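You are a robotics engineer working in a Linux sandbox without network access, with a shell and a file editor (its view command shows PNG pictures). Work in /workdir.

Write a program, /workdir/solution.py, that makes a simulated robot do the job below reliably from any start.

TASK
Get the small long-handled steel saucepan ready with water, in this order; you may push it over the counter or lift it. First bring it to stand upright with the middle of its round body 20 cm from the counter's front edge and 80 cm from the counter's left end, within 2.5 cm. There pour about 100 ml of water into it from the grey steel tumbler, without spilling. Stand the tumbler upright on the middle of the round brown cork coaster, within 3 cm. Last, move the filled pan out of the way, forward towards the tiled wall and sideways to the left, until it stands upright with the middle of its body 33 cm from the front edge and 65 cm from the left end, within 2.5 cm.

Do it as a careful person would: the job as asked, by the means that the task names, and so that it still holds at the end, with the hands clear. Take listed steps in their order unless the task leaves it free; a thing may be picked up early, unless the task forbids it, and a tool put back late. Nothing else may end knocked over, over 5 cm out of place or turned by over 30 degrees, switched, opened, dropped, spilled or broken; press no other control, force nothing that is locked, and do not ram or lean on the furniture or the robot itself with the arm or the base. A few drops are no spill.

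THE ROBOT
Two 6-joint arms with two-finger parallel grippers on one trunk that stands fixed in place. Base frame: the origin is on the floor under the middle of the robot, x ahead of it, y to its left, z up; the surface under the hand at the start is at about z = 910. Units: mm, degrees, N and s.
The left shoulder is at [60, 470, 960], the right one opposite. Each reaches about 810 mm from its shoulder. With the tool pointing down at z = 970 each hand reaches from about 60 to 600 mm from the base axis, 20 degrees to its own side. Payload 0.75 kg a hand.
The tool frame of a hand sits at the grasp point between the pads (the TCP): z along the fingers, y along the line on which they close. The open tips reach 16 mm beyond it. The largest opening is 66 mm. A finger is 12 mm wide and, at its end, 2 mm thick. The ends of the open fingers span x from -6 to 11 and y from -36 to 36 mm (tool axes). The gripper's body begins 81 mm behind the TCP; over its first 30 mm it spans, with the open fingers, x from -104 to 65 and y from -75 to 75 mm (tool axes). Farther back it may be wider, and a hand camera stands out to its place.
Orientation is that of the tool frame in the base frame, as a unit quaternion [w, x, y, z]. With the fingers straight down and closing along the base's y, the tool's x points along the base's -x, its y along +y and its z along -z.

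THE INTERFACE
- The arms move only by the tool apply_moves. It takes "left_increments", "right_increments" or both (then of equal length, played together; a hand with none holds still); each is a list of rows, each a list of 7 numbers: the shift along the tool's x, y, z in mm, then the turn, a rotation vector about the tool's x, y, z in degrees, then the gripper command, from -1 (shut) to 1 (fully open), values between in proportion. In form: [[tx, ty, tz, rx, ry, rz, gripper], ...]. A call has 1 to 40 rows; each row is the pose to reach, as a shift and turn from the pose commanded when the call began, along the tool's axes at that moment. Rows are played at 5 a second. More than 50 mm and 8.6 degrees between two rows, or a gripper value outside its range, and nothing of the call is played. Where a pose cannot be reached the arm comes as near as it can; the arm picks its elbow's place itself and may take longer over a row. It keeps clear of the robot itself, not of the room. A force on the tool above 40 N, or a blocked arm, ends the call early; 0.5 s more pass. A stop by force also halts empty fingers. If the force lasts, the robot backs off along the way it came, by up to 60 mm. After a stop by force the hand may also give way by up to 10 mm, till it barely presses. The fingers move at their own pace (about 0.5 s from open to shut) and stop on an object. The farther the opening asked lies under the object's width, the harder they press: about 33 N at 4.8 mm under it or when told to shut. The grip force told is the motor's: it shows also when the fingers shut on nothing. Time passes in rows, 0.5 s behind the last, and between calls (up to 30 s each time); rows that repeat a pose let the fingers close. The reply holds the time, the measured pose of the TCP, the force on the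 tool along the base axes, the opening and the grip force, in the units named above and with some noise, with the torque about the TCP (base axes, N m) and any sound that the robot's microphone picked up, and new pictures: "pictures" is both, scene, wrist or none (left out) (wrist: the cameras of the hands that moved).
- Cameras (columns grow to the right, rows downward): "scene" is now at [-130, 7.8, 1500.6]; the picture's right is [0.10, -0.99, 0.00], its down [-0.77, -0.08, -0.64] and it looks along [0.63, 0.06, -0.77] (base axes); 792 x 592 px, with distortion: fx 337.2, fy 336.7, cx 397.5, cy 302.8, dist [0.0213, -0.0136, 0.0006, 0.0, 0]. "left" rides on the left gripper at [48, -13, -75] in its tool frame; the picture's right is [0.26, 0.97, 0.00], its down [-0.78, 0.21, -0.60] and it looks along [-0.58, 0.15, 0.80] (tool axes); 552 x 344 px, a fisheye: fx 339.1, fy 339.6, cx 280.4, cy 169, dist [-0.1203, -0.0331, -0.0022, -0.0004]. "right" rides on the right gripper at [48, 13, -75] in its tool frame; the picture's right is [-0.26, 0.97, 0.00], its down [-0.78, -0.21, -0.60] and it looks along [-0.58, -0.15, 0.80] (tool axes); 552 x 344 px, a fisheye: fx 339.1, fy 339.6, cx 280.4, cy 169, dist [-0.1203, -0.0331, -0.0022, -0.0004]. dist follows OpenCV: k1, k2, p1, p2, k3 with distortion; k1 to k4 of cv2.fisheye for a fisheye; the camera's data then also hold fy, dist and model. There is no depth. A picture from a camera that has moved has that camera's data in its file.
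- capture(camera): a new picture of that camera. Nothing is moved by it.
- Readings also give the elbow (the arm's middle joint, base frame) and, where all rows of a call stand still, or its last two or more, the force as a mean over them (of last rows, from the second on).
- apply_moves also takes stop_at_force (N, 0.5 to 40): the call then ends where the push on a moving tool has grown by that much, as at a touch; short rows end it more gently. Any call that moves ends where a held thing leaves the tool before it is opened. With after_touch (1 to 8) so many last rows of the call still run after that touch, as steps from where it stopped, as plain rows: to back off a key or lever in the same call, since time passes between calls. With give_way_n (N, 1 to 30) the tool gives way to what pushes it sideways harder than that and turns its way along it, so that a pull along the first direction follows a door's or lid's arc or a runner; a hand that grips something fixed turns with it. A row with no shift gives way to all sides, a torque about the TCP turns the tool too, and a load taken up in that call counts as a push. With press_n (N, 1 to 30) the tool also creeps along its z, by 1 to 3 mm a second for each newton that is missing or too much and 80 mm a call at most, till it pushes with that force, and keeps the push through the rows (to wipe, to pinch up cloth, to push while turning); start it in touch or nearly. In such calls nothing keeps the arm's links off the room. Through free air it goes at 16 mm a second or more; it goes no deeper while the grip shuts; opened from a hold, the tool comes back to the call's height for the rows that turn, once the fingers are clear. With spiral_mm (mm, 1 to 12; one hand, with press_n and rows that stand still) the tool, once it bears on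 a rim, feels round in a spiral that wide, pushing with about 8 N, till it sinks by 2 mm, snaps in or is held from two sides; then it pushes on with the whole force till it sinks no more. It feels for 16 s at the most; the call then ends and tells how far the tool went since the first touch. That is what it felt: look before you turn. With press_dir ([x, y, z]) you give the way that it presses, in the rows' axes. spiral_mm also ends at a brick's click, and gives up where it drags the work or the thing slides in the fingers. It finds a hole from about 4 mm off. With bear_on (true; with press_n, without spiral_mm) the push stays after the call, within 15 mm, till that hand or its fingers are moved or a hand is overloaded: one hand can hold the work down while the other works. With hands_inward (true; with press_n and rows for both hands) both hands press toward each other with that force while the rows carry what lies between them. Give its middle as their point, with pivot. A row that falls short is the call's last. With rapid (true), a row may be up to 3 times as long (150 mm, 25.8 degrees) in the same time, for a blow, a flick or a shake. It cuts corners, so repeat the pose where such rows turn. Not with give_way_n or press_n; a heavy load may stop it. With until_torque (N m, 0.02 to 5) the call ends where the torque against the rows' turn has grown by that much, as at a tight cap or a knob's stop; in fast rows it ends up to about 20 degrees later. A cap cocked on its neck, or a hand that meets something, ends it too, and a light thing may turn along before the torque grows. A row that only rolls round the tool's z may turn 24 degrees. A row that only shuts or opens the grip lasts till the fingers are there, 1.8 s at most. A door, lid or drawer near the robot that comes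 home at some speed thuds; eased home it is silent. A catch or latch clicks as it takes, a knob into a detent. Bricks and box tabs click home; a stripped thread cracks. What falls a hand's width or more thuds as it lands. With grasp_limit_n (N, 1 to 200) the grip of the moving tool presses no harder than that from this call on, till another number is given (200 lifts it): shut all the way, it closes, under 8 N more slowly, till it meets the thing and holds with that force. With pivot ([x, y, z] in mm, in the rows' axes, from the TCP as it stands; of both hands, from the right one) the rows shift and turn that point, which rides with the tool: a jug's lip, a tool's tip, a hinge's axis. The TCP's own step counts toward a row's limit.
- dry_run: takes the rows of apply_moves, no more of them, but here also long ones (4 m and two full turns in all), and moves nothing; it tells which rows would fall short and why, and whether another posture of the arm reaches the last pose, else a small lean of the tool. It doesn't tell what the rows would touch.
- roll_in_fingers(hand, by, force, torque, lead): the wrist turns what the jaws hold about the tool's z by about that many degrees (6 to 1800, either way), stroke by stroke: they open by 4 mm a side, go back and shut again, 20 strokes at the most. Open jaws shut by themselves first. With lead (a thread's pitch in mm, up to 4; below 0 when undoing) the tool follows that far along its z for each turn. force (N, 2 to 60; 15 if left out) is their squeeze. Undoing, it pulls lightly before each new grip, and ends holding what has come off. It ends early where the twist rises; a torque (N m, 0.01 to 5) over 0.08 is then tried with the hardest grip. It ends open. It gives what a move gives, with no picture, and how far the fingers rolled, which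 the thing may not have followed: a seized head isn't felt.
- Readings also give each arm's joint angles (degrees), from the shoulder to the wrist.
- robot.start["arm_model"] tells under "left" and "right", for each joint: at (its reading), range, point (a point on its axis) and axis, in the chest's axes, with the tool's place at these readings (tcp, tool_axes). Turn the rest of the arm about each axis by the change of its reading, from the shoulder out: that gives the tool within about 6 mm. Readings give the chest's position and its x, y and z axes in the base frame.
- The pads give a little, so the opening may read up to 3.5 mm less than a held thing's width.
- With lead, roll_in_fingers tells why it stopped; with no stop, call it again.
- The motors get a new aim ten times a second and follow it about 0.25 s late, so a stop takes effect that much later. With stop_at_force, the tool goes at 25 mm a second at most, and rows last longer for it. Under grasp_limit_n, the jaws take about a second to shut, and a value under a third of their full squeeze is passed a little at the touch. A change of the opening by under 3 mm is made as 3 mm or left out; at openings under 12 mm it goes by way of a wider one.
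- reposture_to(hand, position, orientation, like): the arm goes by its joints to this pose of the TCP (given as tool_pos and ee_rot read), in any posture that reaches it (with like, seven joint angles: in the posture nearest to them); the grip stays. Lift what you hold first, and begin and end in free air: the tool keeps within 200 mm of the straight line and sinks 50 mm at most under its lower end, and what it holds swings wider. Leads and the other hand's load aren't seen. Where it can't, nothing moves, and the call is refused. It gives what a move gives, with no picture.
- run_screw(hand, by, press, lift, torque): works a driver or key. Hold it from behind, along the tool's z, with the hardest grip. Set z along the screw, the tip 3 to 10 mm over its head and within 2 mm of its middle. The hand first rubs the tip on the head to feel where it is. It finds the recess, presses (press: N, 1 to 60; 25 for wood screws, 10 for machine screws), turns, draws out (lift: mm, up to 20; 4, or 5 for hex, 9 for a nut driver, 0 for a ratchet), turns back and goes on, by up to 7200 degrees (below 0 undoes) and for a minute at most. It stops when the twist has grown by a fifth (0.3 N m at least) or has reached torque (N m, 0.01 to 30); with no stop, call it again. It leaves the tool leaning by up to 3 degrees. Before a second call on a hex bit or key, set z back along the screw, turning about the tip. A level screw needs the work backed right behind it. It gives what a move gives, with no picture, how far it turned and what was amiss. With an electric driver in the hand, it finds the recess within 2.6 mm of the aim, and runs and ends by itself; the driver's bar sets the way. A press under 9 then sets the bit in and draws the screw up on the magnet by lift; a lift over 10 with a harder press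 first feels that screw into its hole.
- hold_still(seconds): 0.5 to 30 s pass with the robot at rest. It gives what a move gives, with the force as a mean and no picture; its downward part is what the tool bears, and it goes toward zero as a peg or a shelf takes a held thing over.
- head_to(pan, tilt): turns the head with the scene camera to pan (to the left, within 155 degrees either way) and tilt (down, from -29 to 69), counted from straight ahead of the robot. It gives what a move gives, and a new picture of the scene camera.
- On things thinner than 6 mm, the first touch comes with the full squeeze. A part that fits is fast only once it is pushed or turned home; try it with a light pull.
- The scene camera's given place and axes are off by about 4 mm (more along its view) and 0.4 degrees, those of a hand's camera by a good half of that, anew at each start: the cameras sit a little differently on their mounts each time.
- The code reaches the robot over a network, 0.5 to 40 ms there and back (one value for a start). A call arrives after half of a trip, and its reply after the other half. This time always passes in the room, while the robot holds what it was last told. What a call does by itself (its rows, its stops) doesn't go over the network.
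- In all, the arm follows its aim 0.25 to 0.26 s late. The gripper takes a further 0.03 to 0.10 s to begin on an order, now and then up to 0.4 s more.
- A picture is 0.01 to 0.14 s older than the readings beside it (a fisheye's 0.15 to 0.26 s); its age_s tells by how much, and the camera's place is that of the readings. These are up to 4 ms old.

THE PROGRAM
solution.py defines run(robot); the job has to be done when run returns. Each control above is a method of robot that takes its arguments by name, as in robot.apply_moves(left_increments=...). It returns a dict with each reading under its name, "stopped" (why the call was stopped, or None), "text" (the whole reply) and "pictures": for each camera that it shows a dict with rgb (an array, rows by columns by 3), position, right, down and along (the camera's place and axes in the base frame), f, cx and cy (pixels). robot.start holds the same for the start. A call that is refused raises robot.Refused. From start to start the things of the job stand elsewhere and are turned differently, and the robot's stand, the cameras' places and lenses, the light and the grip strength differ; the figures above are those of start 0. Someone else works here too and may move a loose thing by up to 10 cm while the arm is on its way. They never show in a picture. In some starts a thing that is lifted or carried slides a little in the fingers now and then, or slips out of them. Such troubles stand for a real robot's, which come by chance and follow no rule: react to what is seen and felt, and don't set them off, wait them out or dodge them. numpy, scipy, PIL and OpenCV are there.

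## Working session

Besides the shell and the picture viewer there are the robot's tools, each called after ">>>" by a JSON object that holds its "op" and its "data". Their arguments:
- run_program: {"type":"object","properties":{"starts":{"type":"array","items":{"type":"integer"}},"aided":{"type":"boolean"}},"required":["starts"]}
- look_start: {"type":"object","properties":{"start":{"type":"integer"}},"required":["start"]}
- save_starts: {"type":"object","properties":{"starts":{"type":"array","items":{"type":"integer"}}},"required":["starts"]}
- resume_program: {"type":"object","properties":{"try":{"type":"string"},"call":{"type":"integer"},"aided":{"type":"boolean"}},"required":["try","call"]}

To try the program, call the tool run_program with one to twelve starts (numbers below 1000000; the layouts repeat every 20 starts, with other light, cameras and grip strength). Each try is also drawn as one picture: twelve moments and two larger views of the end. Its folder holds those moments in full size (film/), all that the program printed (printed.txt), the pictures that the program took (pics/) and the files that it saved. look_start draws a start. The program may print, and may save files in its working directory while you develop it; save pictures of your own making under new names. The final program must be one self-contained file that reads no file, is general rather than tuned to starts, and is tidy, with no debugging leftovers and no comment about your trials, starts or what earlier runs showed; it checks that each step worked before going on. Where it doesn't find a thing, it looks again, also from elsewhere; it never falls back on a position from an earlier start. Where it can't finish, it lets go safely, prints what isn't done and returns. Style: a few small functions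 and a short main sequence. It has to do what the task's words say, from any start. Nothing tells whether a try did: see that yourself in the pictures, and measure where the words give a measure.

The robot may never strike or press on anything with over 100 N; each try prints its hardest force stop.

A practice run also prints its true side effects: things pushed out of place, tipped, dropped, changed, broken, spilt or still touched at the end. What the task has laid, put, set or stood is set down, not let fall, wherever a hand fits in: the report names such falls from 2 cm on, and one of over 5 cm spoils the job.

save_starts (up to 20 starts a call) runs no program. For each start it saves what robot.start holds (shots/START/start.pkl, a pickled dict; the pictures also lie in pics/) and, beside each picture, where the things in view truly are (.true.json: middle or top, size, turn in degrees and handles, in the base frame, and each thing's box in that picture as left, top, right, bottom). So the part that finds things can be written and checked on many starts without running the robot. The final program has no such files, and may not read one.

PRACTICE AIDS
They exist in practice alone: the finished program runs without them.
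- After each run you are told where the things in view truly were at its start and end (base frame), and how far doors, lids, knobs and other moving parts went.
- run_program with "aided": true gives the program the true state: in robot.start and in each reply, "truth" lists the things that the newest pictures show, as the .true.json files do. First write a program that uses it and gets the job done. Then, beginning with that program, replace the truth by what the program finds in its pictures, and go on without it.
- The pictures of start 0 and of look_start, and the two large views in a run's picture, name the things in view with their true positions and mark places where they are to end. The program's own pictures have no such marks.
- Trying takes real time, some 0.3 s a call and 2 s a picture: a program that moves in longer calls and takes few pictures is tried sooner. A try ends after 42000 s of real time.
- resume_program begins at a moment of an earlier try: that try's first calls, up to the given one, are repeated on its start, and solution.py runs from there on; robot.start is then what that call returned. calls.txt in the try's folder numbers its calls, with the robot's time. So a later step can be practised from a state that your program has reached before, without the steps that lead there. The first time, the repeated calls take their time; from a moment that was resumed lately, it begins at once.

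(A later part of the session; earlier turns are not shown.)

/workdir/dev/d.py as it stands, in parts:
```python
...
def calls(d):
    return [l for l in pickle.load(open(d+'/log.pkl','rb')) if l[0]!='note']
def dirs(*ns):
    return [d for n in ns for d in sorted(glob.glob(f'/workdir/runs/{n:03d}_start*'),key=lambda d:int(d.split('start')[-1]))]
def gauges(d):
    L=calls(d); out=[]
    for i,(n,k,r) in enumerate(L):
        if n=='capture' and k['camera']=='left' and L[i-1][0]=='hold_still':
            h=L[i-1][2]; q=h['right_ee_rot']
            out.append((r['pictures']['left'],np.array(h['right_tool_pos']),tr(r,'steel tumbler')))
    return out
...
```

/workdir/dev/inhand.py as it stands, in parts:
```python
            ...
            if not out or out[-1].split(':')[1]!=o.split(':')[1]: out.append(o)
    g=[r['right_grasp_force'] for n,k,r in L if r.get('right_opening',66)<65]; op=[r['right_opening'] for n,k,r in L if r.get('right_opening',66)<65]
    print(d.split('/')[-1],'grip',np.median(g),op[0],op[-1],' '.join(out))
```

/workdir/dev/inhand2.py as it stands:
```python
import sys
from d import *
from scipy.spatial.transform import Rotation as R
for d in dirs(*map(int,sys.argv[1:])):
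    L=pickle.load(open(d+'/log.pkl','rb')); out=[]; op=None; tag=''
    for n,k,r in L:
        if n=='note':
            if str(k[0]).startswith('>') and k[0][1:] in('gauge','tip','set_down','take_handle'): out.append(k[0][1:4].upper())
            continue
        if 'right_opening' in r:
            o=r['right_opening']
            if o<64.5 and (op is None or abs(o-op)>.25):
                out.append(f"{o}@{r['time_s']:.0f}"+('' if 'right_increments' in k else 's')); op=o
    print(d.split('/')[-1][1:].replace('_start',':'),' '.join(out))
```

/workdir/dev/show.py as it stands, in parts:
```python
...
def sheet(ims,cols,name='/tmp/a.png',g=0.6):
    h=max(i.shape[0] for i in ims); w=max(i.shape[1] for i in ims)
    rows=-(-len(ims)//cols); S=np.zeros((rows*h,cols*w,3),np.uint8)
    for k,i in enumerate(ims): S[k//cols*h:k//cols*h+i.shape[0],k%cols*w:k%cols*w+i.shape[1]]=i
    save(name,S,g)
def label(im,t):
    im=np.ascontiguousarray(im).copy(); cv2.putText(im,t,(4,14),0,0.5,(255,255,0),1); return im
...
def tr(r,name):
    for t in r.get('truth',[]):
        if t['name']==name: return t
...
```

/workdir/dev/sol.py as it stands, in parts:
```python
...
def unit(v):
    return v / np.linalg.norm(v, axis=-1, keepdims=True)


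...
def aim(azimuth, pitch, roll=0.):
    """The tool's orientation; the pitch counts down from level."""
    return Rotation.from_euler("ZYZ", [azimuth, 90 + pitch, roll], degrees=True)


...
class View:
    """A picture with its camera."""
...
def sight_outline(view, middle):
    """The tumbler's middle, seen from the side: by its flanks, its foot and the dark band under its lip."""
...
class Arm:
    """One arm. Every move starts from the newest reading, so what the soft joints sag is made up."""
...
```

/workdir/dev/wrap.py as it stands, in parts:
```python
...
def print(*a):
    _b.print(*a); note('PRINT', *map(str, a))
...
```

```bash
cd /workdir/dev; cat > g3.py <<'E'
import sys
from d import *
ims=[]
for d in dirs(*map(int,sys.argv[1:])):
    L=calls(d)
    C=[(i,r) for i,(n,k,r) in enumerate(L) if n=='capture' and k['camera']=='right']
    i,r=C[1]; t=tr(r,'steel tumbler')
    g=next(r for n,k,r in L[i:] if r.get('right_opening',66)<64)
    v=S.View(r['pictures']['right']); 
    mid=np.array(g['right_tool_pos'])
    from scipy.spatial.transform import Rotation as R
    T=R.from_quat(np.roll(g['right_ee_rot'],-1)); ah=S.unit(T.apply(S.UP)*[1,1,0]); sd=np.cross(S.UP,ah)
    m,c=S.sight_outline(v,mid)
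    e=mid-m; e2=mid-(np.array(t['centre'])+[0,0,-7])
    print(d.split('/')[-1][1:].replace('_start',':'),'TCP-seen ahead/side/up',np.array([e@ah,e@sd,e[2]]),'read-true',np.array([e2@ah,e2@sd,e2[2]]),'op',g['right_opening'],'grip',g['right_grasp_force'])
E
python g3.py 14 15
```

```text
14:1 TCP-seen ahead/side/up [ 0.1 -0.6  1.8] read-true [ 1.8 15.  -9.7] op 58.8 grip 25.8
14:3 TCP-seen ahead/side/up [ 2.1 -1.7  1.3] read-true [ 1.4  4.1 -5.1] op 57.9 grip 26.3
14:6 TCP-seen ahead/side/up [ 0.4 -1.3  0.8] read-true [-6.8  5.3 -5.7] op 59.8 grip 20.0
14:7 TCP-seen ahead/side/up [0.5 0.4 0.6] read-true [-16.5 -17.8  -2.2] op 58.7 grip 32.9
14:10 TCP-seen ahead/side/up [ 1.6 -1.6  0.2] read-true [-12.    8.7  -9.4] op 58.8 grip 28.0
14:12 TCP-seen ahead/side/up [ 1.1  1.4 -0.8] read-true [ -5.4 -13.6   4. ] op 59.2 grip 25.0
14:13 TCP-seen ahead/side/up [ 0.8 -0.7  0.3] read-true [-0.4 -2.5 -1. ] op 58.6 grip 25.8
14:14 TCP-seen ahead/side/up [ 0.5 -1.3 -0.3] read-true [  0.2 -14.1   3.5] op 59.0 grip 31.7
15:20 TCP-seen ahead/side/up [ 1.8 -0.4 -0.4] read-true [-3.7 -0.3 -2.2] op 60.2 grip 33.7
15:25 TCP-seen ahead/side/up [ 1.5 -0.5 -0.1] read-true [-8.7  6.7 -7.6] op 58.8 grip 33.1
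15:28 TCP-seen ahead/side/up [ 1.3 -1.1 -0.6] read-true [ 6.5 19.1 -4.1] op 58.9 grip 20.9
15:35 TCP-seen ahead/side/up [ 2.2 -0.3 -0.2] read-true [ 4.2  6.6 -4.7] op 58.0 grip 30.8
15:38 TCP-seen ahead/side/up [ 1.5  0.5 -0.7] read-true [-4.7  8.  -6.8] op 58.8 grip 33.2
15:41 TCP-seen ahead/side/up [ 1.1 -0.1  0.5] read-true [  2.6  17.2 -12.7] op 57.9 grip 32.8
15:62 TCP-seen ahead/side/up [ 0.7  0.6 -0.3] read-true [-4.6 -3.  -6.8] op 58.4 grip 32.9
15:83 TCP-seen ahead/side/up [ 1.3 -0.1 -0.2] read-true [ 4.2  6.4 -7. ] op 57.0 grip 28.8
15:104 TCP-seen ahead/side/up [ 1.8 -0.5 -0.3] read-true [-6.5 -6.8 -3. ] op 59.2 grip 30.1
15:126 TCP-seen ahead/side/up [ 0.2 -0.3 -0.4] read-true [-5.9  3.9 -6. ] op 59.2 grip 23.3
15:147 TCP-seen ahead/side/up [ 1.9 -0.5  0.1] read-true [-12.6 -19.5  -2.4] op 58.7 grip 33.1
15:169 TCP-seen ahead/side/up [ 0.8  0.6 -0.2] read-true [-2.4 -0.2 -2.7] op 58.5 grip 32.8
```

```bash
cd /workdir/dev; python inhand2.py 14 15
```

```text
14:1 58.8@26 56.6@36 TAK GAU TIP 56.3@112 GAU 54.6@133 54.0@137 SET TAK
14:3 57.9@25 TAK GAU TIP 57.6@104 GAU TIP GAU SET TAK
14:6 59.8@23 TAK GAU TIP 59.5@104 GAU TIP GAU SET 59.0@181 TAK
14:7 58.7@24 TAK GAU TIP GAU SET 58.3@146 TAK
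14:10 58.8@23 TAK TAK GAU TIP 58.4@126 GAU TIP GAU SET TAK
14:12 59.2@25 TAK GAU 57.5@83 TIP 57.1@106 GAU 55.4@116 TIP 55.1@125 GAU TIP 54.7@154 GAU 54.1@174 53.0@189 SET TAK
14:13 58.6@23 TAK GAU TIP GAU TIP 58.2@135 GAU SET TAK
14:14 59.0@23 TAK GAU TIP GAU TIP GAU SET TAK
15:20 60.2@24 59.9@27 TAK GAU 59.1@80 TIP 57.5@102 GAU 57.0@112 54.5@128 SET 54.8@152 TAK
15:25 58.8@24 TAK GAU 58.5@84 TIP 57.4@114 GAU 57.1@119 SET TAK
15:28 58.9@26 62.4@29 TAK TAK GAU TIP GAU 61.6@140 TIP GAU 60.9@184 SET 60.6@199 58.8@202 56.4@204 56.1@205 55.4@207 55.0@208 54.5@209 53.2@210 52.6@214 51.9@226 SET TAK
15:35 58.0@24 TAK GAU 57.5@92 TIP 57.1@112 56.7@117 GAU GAU TIP GAU TIP GAU GAU TIP GAU GAU GAU GAU GAU GAU SET
15:38 58.8@24 TAK GAU TIP GAU TIP 58.5@141s GAU TIP GAU SET TAK
15:41 57.9@24 TAK GAU 56.2@81 TIP 55.9@102 GAU SET TAK
15:62 58.4@24 TAK GAU TIP 57.5@95 55.9@113 GAU TIP 54.6@128 GAU 54.0@148 TIP GAU 52.9@177 52.5@208 SET TAK
15:83 57.0@24 56.4@33 TAK GAU 55.8@82 TIP 55.2@106 GAU 54.6@117 TIP 53.9@126 GAU 53.0@146 SET 53.3@183 TAK
15:104 59.2@23 TAK GAU TIP GAU TIP GAU TIP 58.9@161s GAU SET TAK
15:126 59.2@24 TAK GAU TIP GAU 58.8@121s TIP GAU SET TAK
15:147 58.7@23 TAK 58.4@69 GAU 58.0@82 TIP 57.7@103 GAU 57.0@127 SET TAK
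15:169 58.5@23 60.6@26 TAK TAK GAU TIP GAU TIP GAU 60.0@160 59.4@178 58.2@184 SET 54.3@198 54.0@201 TAK
```

```bash
cd /workdir/dev; cat > wrap2.py <<'E'

# extra in-hand pictures (development only)
_glide = Arm.glide
_last = [0, -99]
def _g2(s, *a):
    r = _glide(s, *a)
    if s.side == 'right' and s.holding:
        o, t = s.reading['right_opening'], s.reading['time_s']
        if abs(o - _last[0]) > .25 or t - _last[1] > 25:
            _last[:] = o, t; s.robot.capture(camera='right')
    return r
Arm.glide = _g2
E
cat sol.py wrap.py wrap2.py > ../solution.py; python - <<'E'
from d import *
L=calls(dirs(15)[0]); m=L[0][2]['arm_model']['left']
for j in (m['joints'] if 'joints' in m else m): print(j if isinstance(j,dict) else (j,m[j]))
E
```

```text
('at', [49.44, 8.95, 0.0, 52.91, 0.07, 118.64, 49.34])
('range', [[-175.0, 175.0], [-104.0, 70.0], [0.0, 0.0], [2.0, 178.0], [-175.0, 175.0], [-105.0, 126.0], [-175.0, 175.0]])
('point', [[60.0, 470.0, -48.0], [60.0, 470.0, 0.0], [60.0, 470.0, 0.0], [128.6, 389.8, 287.1], [243.3, 255.9, 381.4], [300.6, 188.9, 428.6], [299.9, 189.5, 323.8]])
('axis', [[0.0, 0.0, -1.0], [0.7597, 0.6502, 0.0], [0.0, 0.0, 0.0], [0.7597, 0.6502, 0.0], [-0.5734, 0.67, -0.4716], [0.7601, 0.6498, -0.0011], [0.0065, -0.006, 1.0]])
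('slides', [False, False, False, False, False, False, False])
('tcp', [299.4, 190.0, 228.8])
('tool_axes', [[-1.0, 0.0015, 0.0057], [0.0016, 1.0, 0.006], [-0.0057, 0.006, -1.0]])
```

>>> {"op": "run_program", "data": {"starts": [28,62,83,169,41,147], "aided": true}}

```text
start 28: the program ran to its end; ended at 413 s after 211 calls; force stops 1, the hardest at 40 N; side effects: steel tumbler tipped; spilled 125 ml or g; something was spilt; picture: runs/016_start28/film.png
truly, at the start (base frame, mm): milk pan middle [389.0, 220.0, 959.0], turned 90.0 degrees; granite counter top [620.0, -150.0, 910.0], turned -90.0 degrees; steel tumbler middle [458.0, -72.0, 957.0], turned -48.0 degrees; coaster middle [565.0, -240.0, 913.0], turned -146.0 degrees; teaspoon middle [605.0, -455.0, 918.0], turned 6.0 degrees; kitchen scale tare button middle [528.0, 309.0, 929.0], slid to -0.0 (shut 0.0, open 2.0)
truly, at the end (base frame, mm): milk pan middle [380.0, 68.0, 959.0], turned 130.0 degrees; granite counter top [620.0, -150.0, 910.0], turned -90.0 degrees; steel tumbler middle [337.0, -296.0, 943.0], turned -54.0 degrees; coaster middle [565.0, -240.0, 913.0], turned -146.0 degrees; kitchen scale tare button middle [528.0, 309.0, 929.0], slid to -0.0 (shut 0.0, open 2.0); mortar middle [590.0, 610.0, 955.0], turned -90.0 degrees; kitchen scale middle [610.0, 370.0, 919.0], turned -86.0 degrees; top drawer middle [472.0, 490.0, 779.0], slid to 0.0 (shut 0.0, open 475.0)
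truly, parts that move: kitchen scale tare button slides from 0 (shut) to 2 (open) mm: -0 at the start, -0 to -0 on the way, -0 at the end; top drawer slides from 0 (shut) to 475 (open) mm: 0 at the start, 0 to 0 on the way, 0 at the end; kettle switch turns from 0 (shut) to 14 (open) degrees: 0 at the start, 0 to 0 on the way, 0 at the end; grinder dial turns from 0 (shut) to 144 (open) degrees: 0 at the start, 0 to 0 on the way, 0 at the end; kettle lid turns from 0 (shut) to 82 (open) degrees: -0 at the start, -0 to -0 on the way, -0 at the end; second drawer slides from 0 (shut) to 475 (open) mm: 0 at the start, 0 to 0 on the way, 0 at the end
Trouble: can't see the water in the tumbler
Trouble: can't see the water in the tumbler
Trouble: can't see the water in the tumbler
Trouble: can't see the water in the tumbler
Trouble: can't see the water in the tumbler
Trouble: can't see the water in the tumbler
Trouble: can't see the water in the tumbler
Trouble: can't see the water in the tumbler
Not done: pour, stand tumbler, move pan aside

start 62: the program ran to its end; ended at 271 s after 162 calls; force stops 0; side effects: none; picture: runs/016_start62/film.png
truly, at the start (base frame, mm): milk pan middle [372.0, 292.0, 959.0], turned 90.0 degrees; granite counter top [620.0, -150.0, 910.0], turned -90.0 degrees; steel tumbler middle [358.0, -249.0, 957.0], turned 127.0 degrees; coaster middle [640.0, -165.0, 913.0], turned 99.0 degrees; teaspoon middle [605.0, -455.0, 918.0], turned 6.0 degrees; kitchen scale tare button middle [528.0, 309.0, 929.0], slid to -0.0 (shut 0.0, open 2.0)
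truly, at the end (base frame, mm): milk pan middle [496.0, 196.0, 959.0], turned 146.0 degrees; granite counter top [620.0, -150.0, 910.0], turned -90.0 degrees; steel tumbler middle [646.0, -167.0, 963.0], turned 118.0 degrees; coaster middle [642.0, -164.0, 913.0], turned 99.0 degrees; kitchen scale tare button middle [528.0, 309.0, 929.0], slid to -0.0 (shut 0.0, open 2.0); mortar middle [590.0, 610.0, 955.0], turned -90.0 degrees; kitchen scale middle [610.0, 370.0, 919.0], turned -86.0 degrees; top drawer middle [472.0, 490.0, 779.0], slid to 0.0 (shut 0.0, open 475.0)
truly, parts that move: kitchen scale tare button slides from 0 (shut) to 2 (open) mm: -0 at the start, -0 to -0 on the way, -0 at the end; top drawer slides from 0 (shut) to 475 (open) mm: 0 at the start, 0 to 0 on the way, 0 at the end; kettle switch turns from 0 (shut) to 14 (open) degrees: 0 at the start, 0 to 0 on the way, 0 at the end; second drawer slides from 0 (shut) to 475 (open) mm: 0 at the start, 0 to 0 on the way, 0 at the end; grinder dial turns from 0 (shut) to 144 (open) degrees: 0 at the start, 0 to 0 on the way, 0 at the end; kettle lid turns from 0 (shut) to 82 (open) degrees: -0 at the start, -0 to -0 on the way, -0 at the end
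Trouble: the right hand doesn't feel the counter where it should be
Done, with 103 ml in the pan.

start 83: the program ran to its end; ended at 236 s after 138 calls; force stops 0; side effects: none; picture: runs/016_start83/film.png
truly, at the start (base frame, mm): milk pan middle [363.0, 160.0, 959.0], turned 90.0 degrees; granite counter top [620.0, -150.0, 910.0], turned -90.0 degrees; steel tumbler middle [380.0, -168.0, 957.0], turned -67.0 degrees; coaster middle [623.0, -189.0, 913.0], turned 119.0 degrees; teaspoon middle [605.0, -455.0, 918.0], turned 6.0 degrees; kitchen scale tare button middle [528.0, 309.0, 929.0], slid to -0.0 (shut 0.0, open 2.0)
truly, at the end (base frame, mm): milk pan middle [498.0, 200.0, 959.0], turned 143.0 degrees; granite counter top [620.0, -150.0, 910.0], turned -90.0 degrees; steel tumbler middle [629.0, -187.0, 963.0], turned -85.0 degrees; coaster middle [623.0, -189.0, 913.0], turned 119.0 degrees; kitchen scale tare button middle [528.0, 309.0, 929.0], slid to -0.0 (shut 0.0, open 2.0); mortar middle [590.0, 610.0, 955.0], turned -90.0 degrees; kitchen scale middle [610.0, 370.0, 919.0], turned -86.0 degrees; top drawer middle [472.0, 490.0, 779.0], slid to 0.0 (shut 0.0, open 475.0)
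truly, parts that move: kitchen scale tare button slides from 0 (shut) to 2 (open) mm: -0 at the start, -0 to -0 on the way, -0 at the end; top drawer slides from 0 (shut) to 475 (open) mm: 0 at the start, 0 to 0 on the way, 0 at the end; kettle switch turns from 0 (shut) to 14 (open) degrees: 0 at the start, 0 to 0 on the way, 0 at the end; grinder dial turns from 0 (shut) to 144 (open) degrees: 0 at the start, 0 to 0 on the way, 0 at the end; kettle lid turns from 0 (shut) to 82 (open) degrees: -0 at the start, -0 to -0 on the way, -0 at the end; second drawer slides from 0 (shut) to 475 (open) mm: 0 at the start, 0 to 0 on the way, 0 at the end
Done, with 105 ml in the pan.

start 169: the program ran to its end; ended at 310 s after 178 calls; force stops 0; side effects: none; picture: runs/016_start169/film.png
truly, at the start (base frame, mm): milk pan middle [347.0, 181.0, 959.0], turned 90.0 degrees; granite counter top [620.0, -250.0, 910.0], turned -90.0 degrees; steel tumbler middle [437.0, -335.0, 957.0], turned 70.0 degrees; coaster middle [618.0, -225.0, 913.0], turned 167.0 degrees; mortar middle [590.0, 510.0, 955.0], turned -90.0 degrees; kitchen scale tare button middle [528.0, 209.0, 929.0], slid to -0.0 (shut 0.0, open 2.0); pestle middle [610.0, 625.0, 929.0], turned -2.0 degrees; top drawer middle [472.0, 390.0, 779.0], slid to 0.0 (shut 0.0, open 475.0)
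truly, at the end (base frame, mm): milk pan middle [502.0, 107.0, 959.0], turned 139.0 degrees; granite counter top [620.0, -250.0, 910.0], turned -90.0 degrees; steel tumbler middle [607.0, -238.0, 963.0], turned 85.0 degrees; coaster middle [619.0, -224.0, 913.0], turned 167.0 degrees; mortar middle [590.0, 510.0, 955.0], turned -90.0 degrees; kitchen scale tare button middle [528.0, 209.0, 929.0], slid to -0.0 (shut 0.0, open 2.0)
truly, parts that move: kitchen scale tare button slides from 0 (shut) to 2 (open) mm: -0 at the start, -0 to -0 on the way, -0 at the end; top drawer slides from 0 (shut) to 475 (open) mm: 0 at the start, 0 to 0 on the way, 0 at the end; kettle switch turns from 0 (shut) to 14 (open) degrees: 0 at the start, 0 to 0 on the way, 0 at the end; grinder dial turns from 0 (shut) to 144 (open) degrees: 0 at the start, 0 to 0 on the way, 0 at the end; kettle lid turns from 0 (shut) to 82 (open) degrees: -0 at the start, -0 to -0 on the way, -0 at the end; second drawer slides from 0 (shut) to 475 (open) mm: 0 at the start, 0 to 0 on the way, 0 at the end
Trouble: can't see the water in the tumbler
Trouble: can't see the water in the tumbler
Done, with 97 ml in the pan.

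start 41: the program ran to its end; ended at 201 s after 118 calls; force stops 0; side effects: none; picture: runs/016_start41/film.png
truly, at the start (base frame, mm): milk pan middle [371.0, 202.0, 959.0], turned 90.0 degrees; granite counter top [620.0, -50.0, 910.0], turned -90.0 degrees; steel tumbler middle [393.0, -10.0, 957.0], turned 166.0 degrees; coaster middle [579.0, -166.0, 913.0], turned -28.0 degrees; kitchen scale tare button middle [528.0, 409.0, 929.0], slid to -0.0 (shut 0.0, open 2.0); teaspoon middle [605.0, -355.0, 918.0], turned 6.0 degrees; tea strainer middle [635.0, -520.0, 934.0], turned -2.0 degrees
truly, at the end (base frame, mm): milk pan middle [493.0, 285.0, 959.0], turned 156.0 degrees; granite counter top [620.0, -50.0, 910.0], turned -90.0 degrees; steel tumbler middle [582.0, -173.0, 963.0], turned 147.0 degrees; coaster middle [579.0, -166.0, 913.0], turned -28.0 degrees; kitchen scale tare button middle [528.0, 409.0, 929.0], slid to -0.0 (shut 0.0, open 2.0); kitchen scale middle [610.0, 470.0, 919.0], turned -86.0 degrees
truly, parts that move: kitchen scale tare button slides from 0 (shut) to 2 (open) mm: -0 at the start, -0 to -0 on the way, -0 at the end; kettle switch turns from 0 (shut) to 14 (open) degrees: 0 at the start, 0 to 0 on the way, 0 at the end; grinder dial turns from 0 (shut) to 144 (open) degrees: 0 at the start, 0 to 0 on the way, 0 at the end; narrow unit drawer slides from 0 (shut) to 475 (open) mm: 0 at the start, 0 to 0 on the way, 0 at the end; induction plate heat dial turns from 210 (shut) to 0 (open) degrees: 210 at the start, 210 to 210 on the way, 210 at the end; top drawer slides from 0 (shut) to 475 (open) mm: 0 at the start, 0 to 0 on the way, 0 at the end; kettle lid turns from 0 (shut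) to 82 (open) degrees: -0 at the start, -0 to -0 on the way, -0 at the end; second drawer slides from 0 (shut) to 475 (open) mm: 0 at the start, 0 to 0 on the way, 0 at the end
Done, with 113 ml in the pan.

start 147: the program ran to its end; ended at 237 s after 142 calls; force stops 0; side effects: none; picture: runs/016_start147/film.png
truly, at the start (base frame, mm): milk pan middle [432.0, 365.0, 959.0], turned 90.0 degrees; granite counter top [670.0, 0.0, 910.0], turned -90.0 degrees; steel tumbler middle [505.0, -160.0, 957.0], turned 30.0 degrees; coaster middle [634.0, -130.0, 913.0], turned -167.0 degrees
truly, at the end (base frame, mm): milk pan middle [542.0, 323.0, 959.0], turned 159.0 degrees; granite counter top [670.0, 0.0, 910.0], turned -90.0 degrees; steel tumbler middle [633.0, -147.0, 963.0], turned 19.0 degrees; coaster middle [635.0, -130.0, 913.0], turned -167.0 degrees; kitchen scale tare button middle [578.0, 459.0, 929.0], slid to -0.0 (shut 0.0, open 2.0)
truly, parts that move: kitchen scale tare button slides from 0 (shut) to 2 (open) mm: -0 at the start, -0 to -0 on the way, -0 at the end; kettle switch turns from 0 (shut) to 14 (open) degrees: 0 at the start, 0 to 0 on the way, 0 at the end; induction plate heat dial turns from 210 (shut) to 0 (open) degrees: 210 at the start, 210 to 210 on the way, 210 at the end; narrow unit drawer slides from 0 (shut) to 475 (open) mm: 0 at the start, 0 to 0 on the way, 0 at the end; top drawer slides from 0 (shut) to 475 (open) mm: 0 at the start, 0 to 0 on the way, 0 at the end; grinder dial turns from 0 (shut) to 144 (open) degrees: 0 at the start, 0 to 0 on the way, 0 at the end; second drawer slides from 0 (shut) to 475 (open) mm: 0 at the start, 0 to 0 on the way, 0 at the end;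 kettle lid turns from 0 (shut) to 82 (open) degrees: -0 at the start, -0 to -0 on the way, -0 at the end
Done, with 111 ml in the pan.
```

```bash
cd /workdir/dev; python inhand2.py 16; grep -v "spot_pan\|slide_pan" ../runs/016_start28/out.txt | grep -v "apply.* l n=" | cut -c1-190 | sed -n 12,75p; grep -n "STOP" -B14 -A6 ../runs/016_start28/out.txt | cut -c1-250; cat > ih.py <<'E'
import sys
from d import *
def inhands(d):
    L=calls(d); last=None; out=[]
    for i,(n,k,r) in enumerate(L):
        if 'right_tool_pos' in r: last=r
        if n=='capture' and k['camera']=='right' and last['right_opening']<65: out.append((i,r['pictures']['right'],last,tr(r,'steel tumbler')))
    return out
if __name__=='__main__':
    ims=[]
    for a in sys.argv[1:]:
        n,s=a.split(':'); H=inhands(f'/workdir/runs/{int(n):03d}_start{s}')
        for i,p,r,t in [H[j] for j in np.unique(np.linspace(0,len(H)-1,8).astype(int))]: ims.append(label(cv2.resize(p['rgb'],None,fx=.72,fy=.72,interpolation=cv2.INTER_AREA),f"{s} #{i} t={r['time_s']:.0f} op {r['right_opening']} tilt {t and t['tilt']}"))
    sheet(ims,4,g=.6)
E
python ih.py 16:28 16:62 16:169
```

```text
16:28 58.8@25 58.5@30 58.2@35 TAK GAU TIP GAU GAU 57.8@172 GAU 57.1@183 56.7@209 GAU GAU GAU 56.1@316 GAU GAU SET
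16:41 58.2@25 56.7@36 TAK GAU 55.9@84 TIP 55.6@107s GAU 54.1@131 53.0@136 SET TAK
16:62 58.6@24 61.1@27 TAK GAU TIP 60.3@106 GAU TIP GAU 59.0@162 58.6@168 SET 58.0@184 56.7@185 55.6@188 54.6@192 SET TAK
16:83 57.4@24 56.4@32 TAK GAU 56.1@83 55.5@86 TIP 55.2@95 GAU 54.6@118 TIP GAU SET TAK
16:147 58.4@23 63.2@27 TAK GAU 61.2@81 TIP 59.6@95 59.3@104 GAU TIP GAU SET 57.3@186 57.0@189 TAK
16:169 58.8@22 62.1@26 TAK GAU TIP 61.8@101 GAU 61.2@112 TIP 60.9@136 GAU 60.3@142 59.4@168 GAU 58.2@202 GAU 57.0@212 56.7@229s 56.4@237s SET 56.1@253 52.5@257 TAK
  9 apply t=17 r n=4 p=[410,-142,961] q=[34,6,126,116,24,-130] F=6 op=65.9
 10 head_ P=[386,146,959] y90 t0 T=[458,-72,957] t0 M=[565,-240,913]
   ## spot_tumbler [451.9 -74.2 910. ] 1.65
 11 captu right P=[386,146,959] y90 t0 T=[458,-72,957] t0 M=[565,-240,913]
   ## sight_outline [440.3 -58.1 943. ] 1.47
 12 apply t=20 r n=6 p=[407,-114,938] q=[39,11,123,126,22,-138] F=15 op=65.9
 13 apply t=21 r n=5 p=[423,-89,944] q=[40,14,117,127,20,-137] F=15 op=65.9
 14 captu right P=[386,146,959] y90 t0 T=[458,-72,957] t0 M=[565,-240,913]
   ## sight_outline [443.6 -57.3 946.2] 1.41
 15 apply t=23 r n=6 p=[443,-57,945] q=[42,19,108,120,17,-129] F=15 op=65.9
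 16 apply t=25 r n=6 p=[444,-57,945] q=[42,20,108,120,17,-130] F=12 op=58.8
 17 captu right P=[386,146,959] y90 t0 T=[457,-70,957] t0 M=[565,-240,913]
 18 apply t=28 r n=14 p=[447,-54,1066] q=[42,10,95,42,23,-48] F=12 op=58.8
 19 apply t=30 r n=4 p=[444,-56,1096] q=[42,8,94,41,23,-47] F=11 op=58.5
 20 captu right P=[386,146,959] y90 t0 T=[453,-64,1115] t5 M=[565,-240,913]
 21 apply t=35 r n=22 p=[439,-472,1096] q=[-11,-27,130,55,26,-60] F=15 op=58.2
 22 captu right P=[386,146,959] y90 t0 T=[440,-487,1115] t15 M=[565,-240,913]
 23 head_ P=[386,146,959] y90 t0 T=[439,-487,1114] t15 M=[565,-240,913]
   ## >take_handle [381.4 144.6 910. ]
 24 head_ P=[386,146,959] y90 t0 T=[439,-487,1114] t15 M=[565,-240,913]
   ## spot_handle 90.0 1.45
 26 head_ P=[386,146,959] y90 t0 T=[439,-487,1114] t15 M=[565,-240,913]
 28 head_ P=[386,146,959] y90 t0 T=[438,-487,1114] t15 M=[565,-240,913]
 30 head_ P=[386,146,959] y90 t0 T=[438,-487,1114] t15 M=[565,-240,913]
   ## <take_handle 89.99999987567828
 33 head_ P=[386,145,959] y91 t0 T=[438,-488,1114] t15 M=[565,-240,913]
 37 head_ P=[426,9,960] y130 t0 T=[438,-488,1115] t15 M=[565,-240,913]
 41 apply t=70 r n=4 p=[437,-470,1094] q=[-9,-28,130,47,24,-54] F=11 op=58.2
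 42 captu right P=[426,9,959] y130 t0 T=[438,-484,1112] t13 M=[565,-240,913]
 43 head_ P=[426,9,959] y130 t0 T=[438,-483,1112] t13 M=[565,-240,913]
 44 apply t=72 r n=4 p=[439,-470,1097] q=[-9,-28,130,46,24,-53] F=14 op=58.2
 45 head_ P=[426,9,959] y130 t0 T=[439,-483,1115] t13 M=[565,-240,913]
 46 head_ P=[426,9,959] y130 t0 T=[440,-483,1116] t13 M=[565,-240,913]
   ## >gauge
 47 apply t=82 r n=35 p=[240,163,1085] q=[74,26,68,-1,26,0] F=26 op=58.2
 48 apply t=83 r n=4 p=[235,168,1089] q=[75,26,67,0,25,0] F=2 op=58.2
 50 hold_ t=88 r n=0 p=[235,168,1089] q=[75,26,68,0,25,0] F=1 op=58.2
 51 captu left P=[426,9,959] y130 t0 T=[242,163,1105] t15 M=[565,-240,913]
   ## sight_level 64.6 0.96
 53 hold_ t=91 r n=0 p=[235,168,1088] q=[75,26,68,0,25,0] F=1 op=58.2
 54 captu left P=[426,9,959] y130 t0 T=[241,163,1105] t15 M=[565,-240,913]
   ## sight_level 66.2 1.1
   ## <gauge 171.797842915689
   ## >tip [422.    7.2 910. ] 59.62947954208671
 55 apply t=96 r n=17 p=[472,-41,1081] q=[51,13,97,-104,14,93] F=18 op=58.1
 56 captu right P=[426,9,959] y130 t0 T=[471,-54,1088] t34 M=[565,-240,913]
 57 apply t=97 r n=4 p=[472,-46,1074] q=[50,13,99,-114,15,102] F=20 op=58.1
 58 head_ P=[426,9,959] y130 t0 T=[471,-61,1080] t35 M=[565,-240,913]
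 59 apply t=105 r n=32 p=[470,-50,1071] q=[50,12,102,-125,18,67] F=2 op=58.0
 60 hold_ t=107 r n=0 p=[470,-50,1071] q=[51,12,102,-125,18,67] F=2 op=58.0
 61 apply t=110 r n=12 p=[470,-46,1075] q=[51,12,98,-102,15,90] F=8 op=58.0
 62 apply t=111 r n=4 p=[471,-45,1092] q=[51,12,97,-102,15,90] F=9 op=58.0
   ## <tip 59.90512734489615
   ## >gauge
 63 apply t=115 r n=17 p=[232,159,1119] q=[75,23,68,-3,25,1] F=25 op=58.0
 64 apply t=116 r n=4 p=[232,166,1094] q=[75,26,68,0,25,0] F=24 op=58.0
 66 hold_ t=119 r n=0 p=[232,166,1095] q=[75,26,68,0,25,0] F=18 op=58.0
 67 captu left P=[426,9,959] y130 t0 T=[238,159,1110] t24 M=[565,-240,913]
   ## sight_level 45.4 0.68
 69 hold_ t=122 r n=0 p=[232,166,1095] q=[75,26,68,0,25,0] F=16 op=58.0
 70 captu left P=[426,9,959] y130 t0 T=[238,159,1110] t24 M=[565,-240,913]
   ## sight_level 47.3 0.65
 72 hold_ t=126 r n=0 p=[233,166,1095] q=[75,26,67,0,25,0] F=12 op=58.0
 73 captu left P=[426,9,959] y130 t0 T=[239,159,1110] t24 M=[565,-240,913]
296-196 apply t=388 r n=4 p=[441,-472,1095] q=[-9,-27,129,47,24,-54] F=15 op=56.1
297-197 apply t=391 r n=12 p=[358,-275,1093] q=[24,-32,133,44,25,-51] F=2 op=56.1
298-   ## >set_down [ 354.8 -274.9  910. ]
299-198 apply t=394 r n=14 p=[349,-256,977] q=[27,-19,149,124,20,-136] F=6 op=56.1
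300-199 apply t=396 r n=4 p=[347,-257,970] q=[27,-18,150,126,21,-138] F=7 op=56.1
301-200 apply t=396 r n=2 p=[348,-257,965] q=[27,-17,151,130,22,-141] F=6 op=56.1
302-201 apply t=397 r n=2 p=[347,-257,960] q=[27,-16,151,132,23,-144] F=7 op=56.1
303-202 apply t=398 r n=2 p=[347,-257,955] q=[27,-15,152,134,24,-146] F=8 op=56.1
304-203 apply t=399 r n=2 p=[347,-257,951] q=[27,-14,152,137,25,-148] F=4 op=56.1
305-204 apply t=400 r n=2 p=[347,-257,945] q=[27,-13,152,138,26,-151] F=7 op=56.1
306-205 apply t=401 r n=2 p=[348,-256,943] q=[27,-12,152,141,27,-153] F=10 op=56.1
307-206 apply t=402 r n=2 p=[348,-256,944] q=[27,-12,153,142,28,-155] F=16 op=56.1
308-207 apply t=403 r n=2 p=[347,-256,943] q=[27,-12,153,140,27,-153] F=3 op=56.1
309-208 apply t=405 r n=6 p=[346,-257,941] q=[27,-12,153,139,27,-151] F=3 op=65.9
310:209 apply t=406 r n=12 p=[336,-267,945] q=[26,-16,154,131,25,-144] F=13 op=65.9 STOP stopped in row 5 (right hand): the force on the tool passed its limit at 40 N (the readings are from after the
311-210 apply t=409 r n=11 p=[288,-319,997] q=[12,-43,159,78,32,-94] F=15 op=65.9
312-211 apply t=413 r n=18 p=[255,-471,1169] q=[-1,-27,94,1,112,-1] F=16 op=65.9
313-   ## PRINT Not done: pour, stand tumbler, move pan aside
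```

View /tmp/a.png

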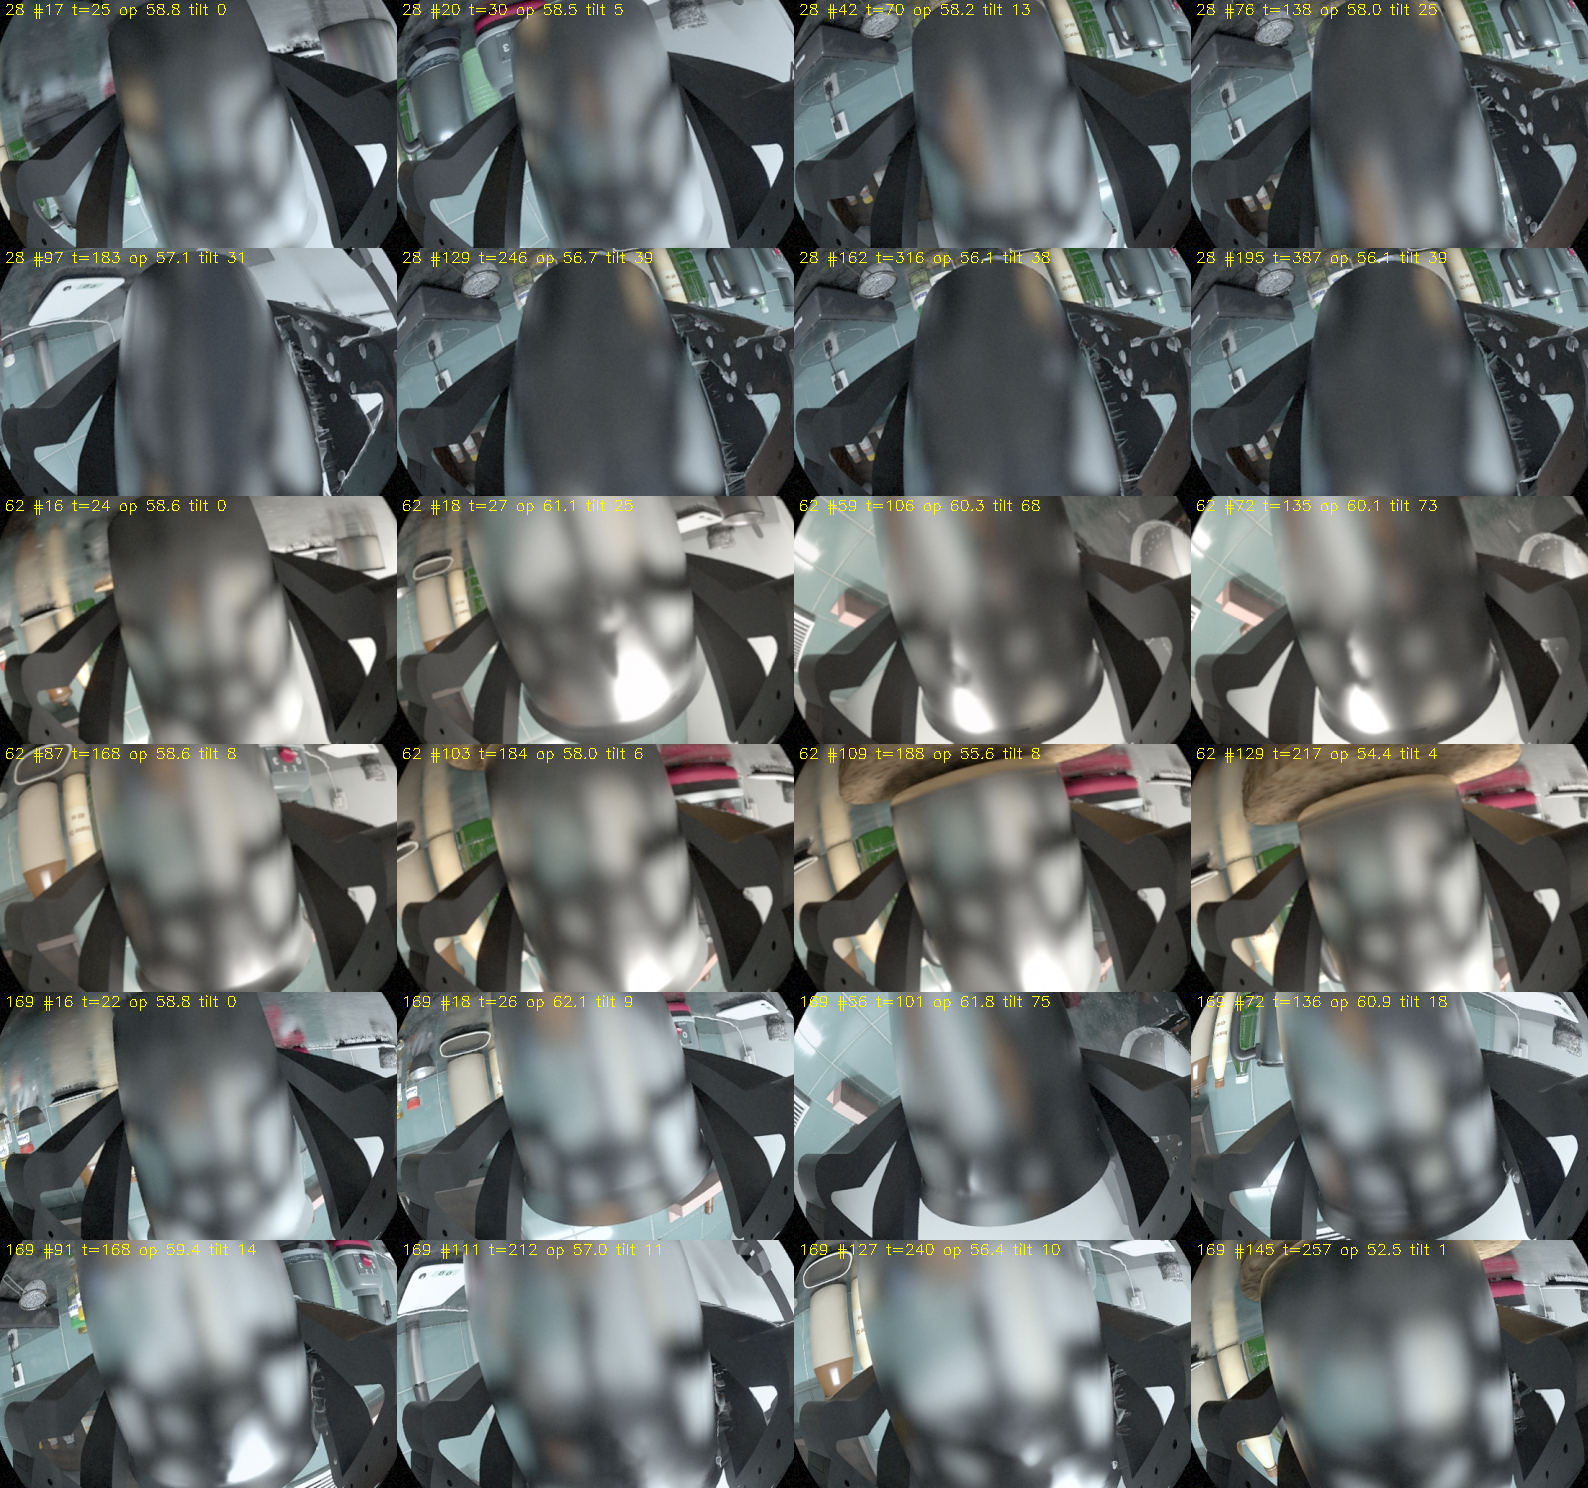

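```bash
cd /workdir/dev; cat > ih2.py <<'E'
import sys
from d import *
from scipy.spatial.transform import Rotation as R
for d in dirs(*map(int,sys.argv[1:])):
    L=calls(d); last=None; out=[]; prev=None
    for i,(n,k,r) in enumerate(L):
        if 'right_tool_pos' in r: last=r
        t=tr(r,'steel tumbler')
        if t and last['right_opening']<65 and n in('capture','head_to'):
            T=R.from_quat(np.roll(last['right_ee_rot'],-1)); F=T*S.aim(0,S.CUP_PITCH).inv(); ax=F.apply([0,0,1])
            rel=F.inv().apply(np.array(t['centre'])-last['right_tool_pos'])
            key=(last['right_opening'],t['tilt']-np.degrees(np.arccos(ax[2])))
            if prev is None or abs(key[0]-prev[0])>.4 or (abs(key[1]-prev[1])>3 and ax[2]>.99):
                out.append(f"{last['time_s']:.0f}s op{key[0]} t{t['tilt']}/{np.degrees(np.arccos(ax[2])):.0f} {rel.round().astype(int).tolist()}".replace(', ',',')); prev=key
    print(d.split('/')[-1][1:].replace('_start',':'),' | '.join(out))
E
python ih2.py 16; python ih2.py 14 15 | awk -F'|' 'NF>2'
```

```text
16:28 25s op58.8 t0/0 [-5,-18,12] | 30s op58.5 t5/0 [-2,-12,19] | 35s op58.2 t15/3 [-1,-13,20] | 119s op58.0 t24/0 [-5,-8,15] | 172s op57.8 t29/2 [-6,-13,18] | 183s op57.1 t31/2 [-12,-8,19] | 209s op56.7 t39/2 [-15,-13,23] | 316s op56.1 t38/2 [-16,-13,25]
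16:41 25s op58.2 t0/0 [-1,-17,20] | 36s op56.7 t4/3 [3,-5,17] | 72s op56.7 t6/0 [3,-5,16] | 84s op55.9 t10/2 [-10,-15,15] | 131s op54.1 t5/1 [1,-5,29] | 136s op53.0 t3/0 [-4,-10,38]
16:62 24s op58.6 t0/0 [5,0,13] | 27s op61.1 t25/2 [-16,2,-19] | 106s op60.3 t68/67 [-11,-5,-17] | 121s op60.3 t17/0 [-12,-1,-18] | 162s op59.0 t11/2 [-6,3,-9] | 184s op58.0 t6/4 [-3,3,2] | 185s op56.7 t7/4 [-2,3,11] | 188s op55.6 t8/5 [0,2,20] | 192s op54.6 t5/2 [-3,2,21] | 199s op54.6 t2/3 [-1,3,23] | 204s op54.6 t4/1 [-2,2,22]
16:83 24s op57.4 t0/0 [-3,-6,14] | 32s op56.4 t3/2 [-5,-1,12] | 86s op55.5 t6/1 [-12,-5,15] | 118s op54.6 t13/3 [-15,-6,16]
16:147 23s op58.4 t0/0 [15,16,11] | 27s op63.2 t10/2 [3,10,-32] | 33s op63.2 t5/2 [3,13,-31] | 69s op63.2 t7/1 [1,12,-31] | 81s op61.2 t10/2 [-3,-1,-26] | 95s op59.6 t19/19 [-4,3,-15] | 118s op59.3 t10/1 [-6,-1,-20] | 163s op59.3 t8/3 [-2,13,-18] | 165s op59.3 t10/0 [-2,11,-17] | 186s op57.3 t0/2 [0,17,-1]
16:169 22s op58.8 t0/0 [3,1,9] | 26s op62.1 t9/2 [-5,1,-23] | 112s op61.2 t9/2 [-10,-3,-19] | 142s op60.3 t9/2 [-14,-3,-16] | 168s op59.4 t14/1 [-14,2,-15] | 202s op58.2 t14/2 [-19,2,-11] | 212s op57.0 t11/1 [-23,-2,-4] | 237s op56.4 t10/2 [-22,2,-4] | 257s op52.5 t1/3 [-24,3,19]
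14:1 37s op56.6 t5/3 [1,-5,15] | 72s op56.6 t7/0 [1,-5,13] | 134s op54.6 t4/1 [1,-6,25] | 138s op54.0 t4/0 [-5,-9,32]
14:12 34s op59.2 t3/2 [3,9,2] | 90s op57.5 t4/0 [-3,5,5] | 121s op55.4 t6/1 [-8,5,8] | 156s op54.7 t29/20 [-9,11,17] | 178s op54.1 t11/1 [-12,5,14] | 192s op53.0 t11/0 [-15,10,19]
15:20 33s op59.9 t3/3 [5,-1,8] | 86s op59.1 t5/1 [1,-3,11] | 116s op57.0 t8/0 [-2,-3,15] | 129s op54.5 t6/1 [-3,0,23]
15:28 36s op62.4 t11/3 [-10,-11,-16] | 56s op62.4 t12/1 [-9,-10,-17] | 144s op61.6 t8/0 [-10,-4,-15] | 186s op60.9 t8/1 [-10,-10,-11] | 221s op52.6 t5/2 [-18,-14,36] | 227s op51.9 t5/0 [-24,-18,37]
15:35 34s op58.0 t4/2 [-7,-6,15] | 98s op57.5 t7/1 [-5,0,20] | 128s op56.7 t16/0 [-9,0,21]
15:41 35s op57.9 t4/3 [5,-5,12] | 88s op56.2 t11/1 [-10,-15,15] | 117s op55.8 t9/0 [-10,-15,15]
15:62 33s op58.4 t2/2 [2,3,9] | 101s op57.5 t21/20 [1,-5,12] | 123s op55.9 t1/0 [-7,-2,12] | 130s op54.6 t23/20 [-6,-5,20] | 152s op54.0 t6/0 [-12,-2,18] | 182s op52.9 t9/0 [-15,-1,23]
15:83 34s op56.4 t3/2 [-6,-1,12] | 90s op55.8 t4/0 [-11,-6,13] | 121s op54.6 t9/0 [-14,-5,18] | 128s op53.9 t29/20 [-14,-9,18] | 150s op53.0 t11/0 [-18,-5,24]
15:147 33s op58.7 t1/3 [9,13,1] | 70s op58.4 t3/0 [8,13,3] | 116s op57.7 t9/1 [4,1,2] | 130s op56.8 t14/1 [5,12,11]
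15:169 31s op60.6 t7/1 [-10,1,-18] | 164s op60.0 t8/0 [-14,-3,-14] | 179s op59.4 t9/1 [-13,1,-14] | 185s op58.2 t9/0 [-15,2,-10]
```

```bash
cd /workdir/dev; cat > tt.py <<'E'
import sys
from d import *
from scipy.spatial.transform import Rotation as R
for d in dirs(*map(int,sys.argv[1:])):
    try: L=calls(d)
    except Exception: continue
    last=None; out=[]; F0=None
    for i,(n,k,r) in enumerate(L):
        if not isinstance(r,dict): continue
        if 'right_tool_pos' in r: last=r
        t=tr(r,'steel tumbler')
        if last and last['right_opening']<65:
            T=R.from_quat(np.roll(last['right_ee_rot'],-1))
            if F0 is None: F0=T
            if t and r.get('pictures'):
                a=np.degrees(np.arccos((T*F0.inv()).apply([0,0,1])[2]))
                if a>45: out.append(f"{t['tilt']}/{a:.1f}")
    if out: print(d.split('/')[-1],' '.join(out))
E
python tt.py 3 4 5 6 7 8 9 10 11 12 13 14 15 16; python ev.py 16 | cut -c1-200
```

```text
 28 corner [-5.  5.] pan1 [-4.  9.] pan2 [-134. -141.] cup [-142. -245.] lean [15] ml [172] = 0 tilt [60] F26 cor2.55 tum1.65 out1.41 pan1.80 han1.45 lev0.32
        Trouble: can't see the water in the tumbler
        Trouble: can't see the water in the tumbler
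        Trouble: can't see the water in the tumbler
        Trouble: can't see the water in the tumbler
        Trouble: can't see the water in the tumbler
        Trouble: can't see the water in the tumbler
        Trouble: can't see the water in the tumbler
        Trouble: can't see the water in the tumbler
 41 corner [-0.  3.] pan1 [-5.  8.] pan2 [0. 2.] cup [ 3. -7.] lean [9, 8] ml [129, 16] = 113 tilt [70] F25 cor2.46 tum1.69 out1.41 pan1.71 han1.82 lev1.32 coa1.83
 62 corner [5. 3.] pan1 [-2.  4.] pan2 [-4.  2.] cup [ 4. -3.] lean [25, 17, 17] ml [141, 58, 38] = 103 tilt [67, 72] F25 cor2.49 tum1.64 out1.38 pan1.72 han1.91 lev1.36 coa1.79
        Trouble: the right hand doesn't feel the counter where it should be
 83 corner [-1.  6.] pan1 [-7.  3.] pan2 [-4.  3.] cup [6. 2.] lean [6, 10, 11] ml [158, 88, 54] = 104 tilt [63, 70] F26 cor2.57 tum1.54 out1.37 pan1.82 han1.92 lev0.69 coa1.79
147 corner [ 7. -8.] pan1 [  2. -12.] pan2 [ 0. -6.] cup [ -2. -17.] lean [8, 10, 9] ml [155, 84, 44] = 111 tilt [63, 70] F27 cor2.18 tum1.51 out1.56 pan1.53 han1.83 lev0.91 coa1.75
169 corner [-2. -0.] pan1 [0. 5.] pan2 [-4.  6.] cup [-12. -14.] lean [8, 9, 11] ml [124, 43, 27] = 97 tilt [72, 79] F27 cor2.39 tum1.78 out1.54 pan1.79 han1.77 lev0.33 coa1.61
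         83 !!left hand out of reach, approached as far as the arm can: row 5 (row
         84 !!left hand out of reach, approached as far as the arm can: row 3 (row
         85 !!left hand out of reach, approached as far as the arm can: row 4 (row
         86 !!left hand out of reach, approached as far as the arm can: row 3 (row
        Trouble: can't see the water in the tumbler
        Trouble: can't see the water in the tumblerTraceback (most recent call last):
  File "/workdir/dev/tt.py", line 8, in <module>
    for i,(n,k,r) in enumerate(L):
          ^^^^^^^
ValueError: not enough values to unpack (expected 3, got 2)
```

```bash
cd /workdir/dev; sed -i 's/    try: L=calls(d)/    try: L=[l for l in calls(d) if len(l)==3]/' tt.py; python tt.py 3 4 5 6 7 8 9 10 11 12 13 14 15 16; ls ../runs | tr '\n' ' '
```

```text
009_start0 64/63.4 72/71.5
010_start1 67/64.3 75/71.8
010_start5 65/63.9 73/72.0
010_start7 66/63.7 73/71.1
010_start8 63/63.9 70/71.6
010_start11 61/64.6 66/72.0
010_start13 63/64.2 70/72.0
010_start15 63/64.2 71/72.2
010_start18 63/63.1 71/71.3
011_start7 51/47.5 54/50.5 57/53.2 60/56.4 63/59.5 66/61.9 67/62.9 66/62.5 72/68.2 72/68.1 72/68.6
012_start7 67/62.5
016_start62 68/66.8 73/71.3
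016_start147 67/63.0 74/69.5
016_start169 75/72.3
002_start1 003_start0 004_start0 005_start0 006_start1 006_start10 006_start11 006_start13 006_start15 006_start17 006_start18 006_start2 006_start3 006_start5 006_start6 006_start7 007_start0 008_start0 009_start0 010_start1 010_start11 010_start13 010_start15 010_start18 010_start5 010_start7 010_start8 011_start7 012_start7 013_start11 013_start12 013_start16 013_start17 013_start19 013_start2 013_start4 013_start9 014_start1 014_start10 014_start12 014_start13 014_start14 014_start3 014_start6 014_start7 015_start104 015_start126 015_start147 015_start169 015_start20 015_start25 015_start28 015_start35 015_start38 015_start41 015_start62 015_start83 016_start147 016_start169 016_start28 016_start41 016_start62 016_start83 
```

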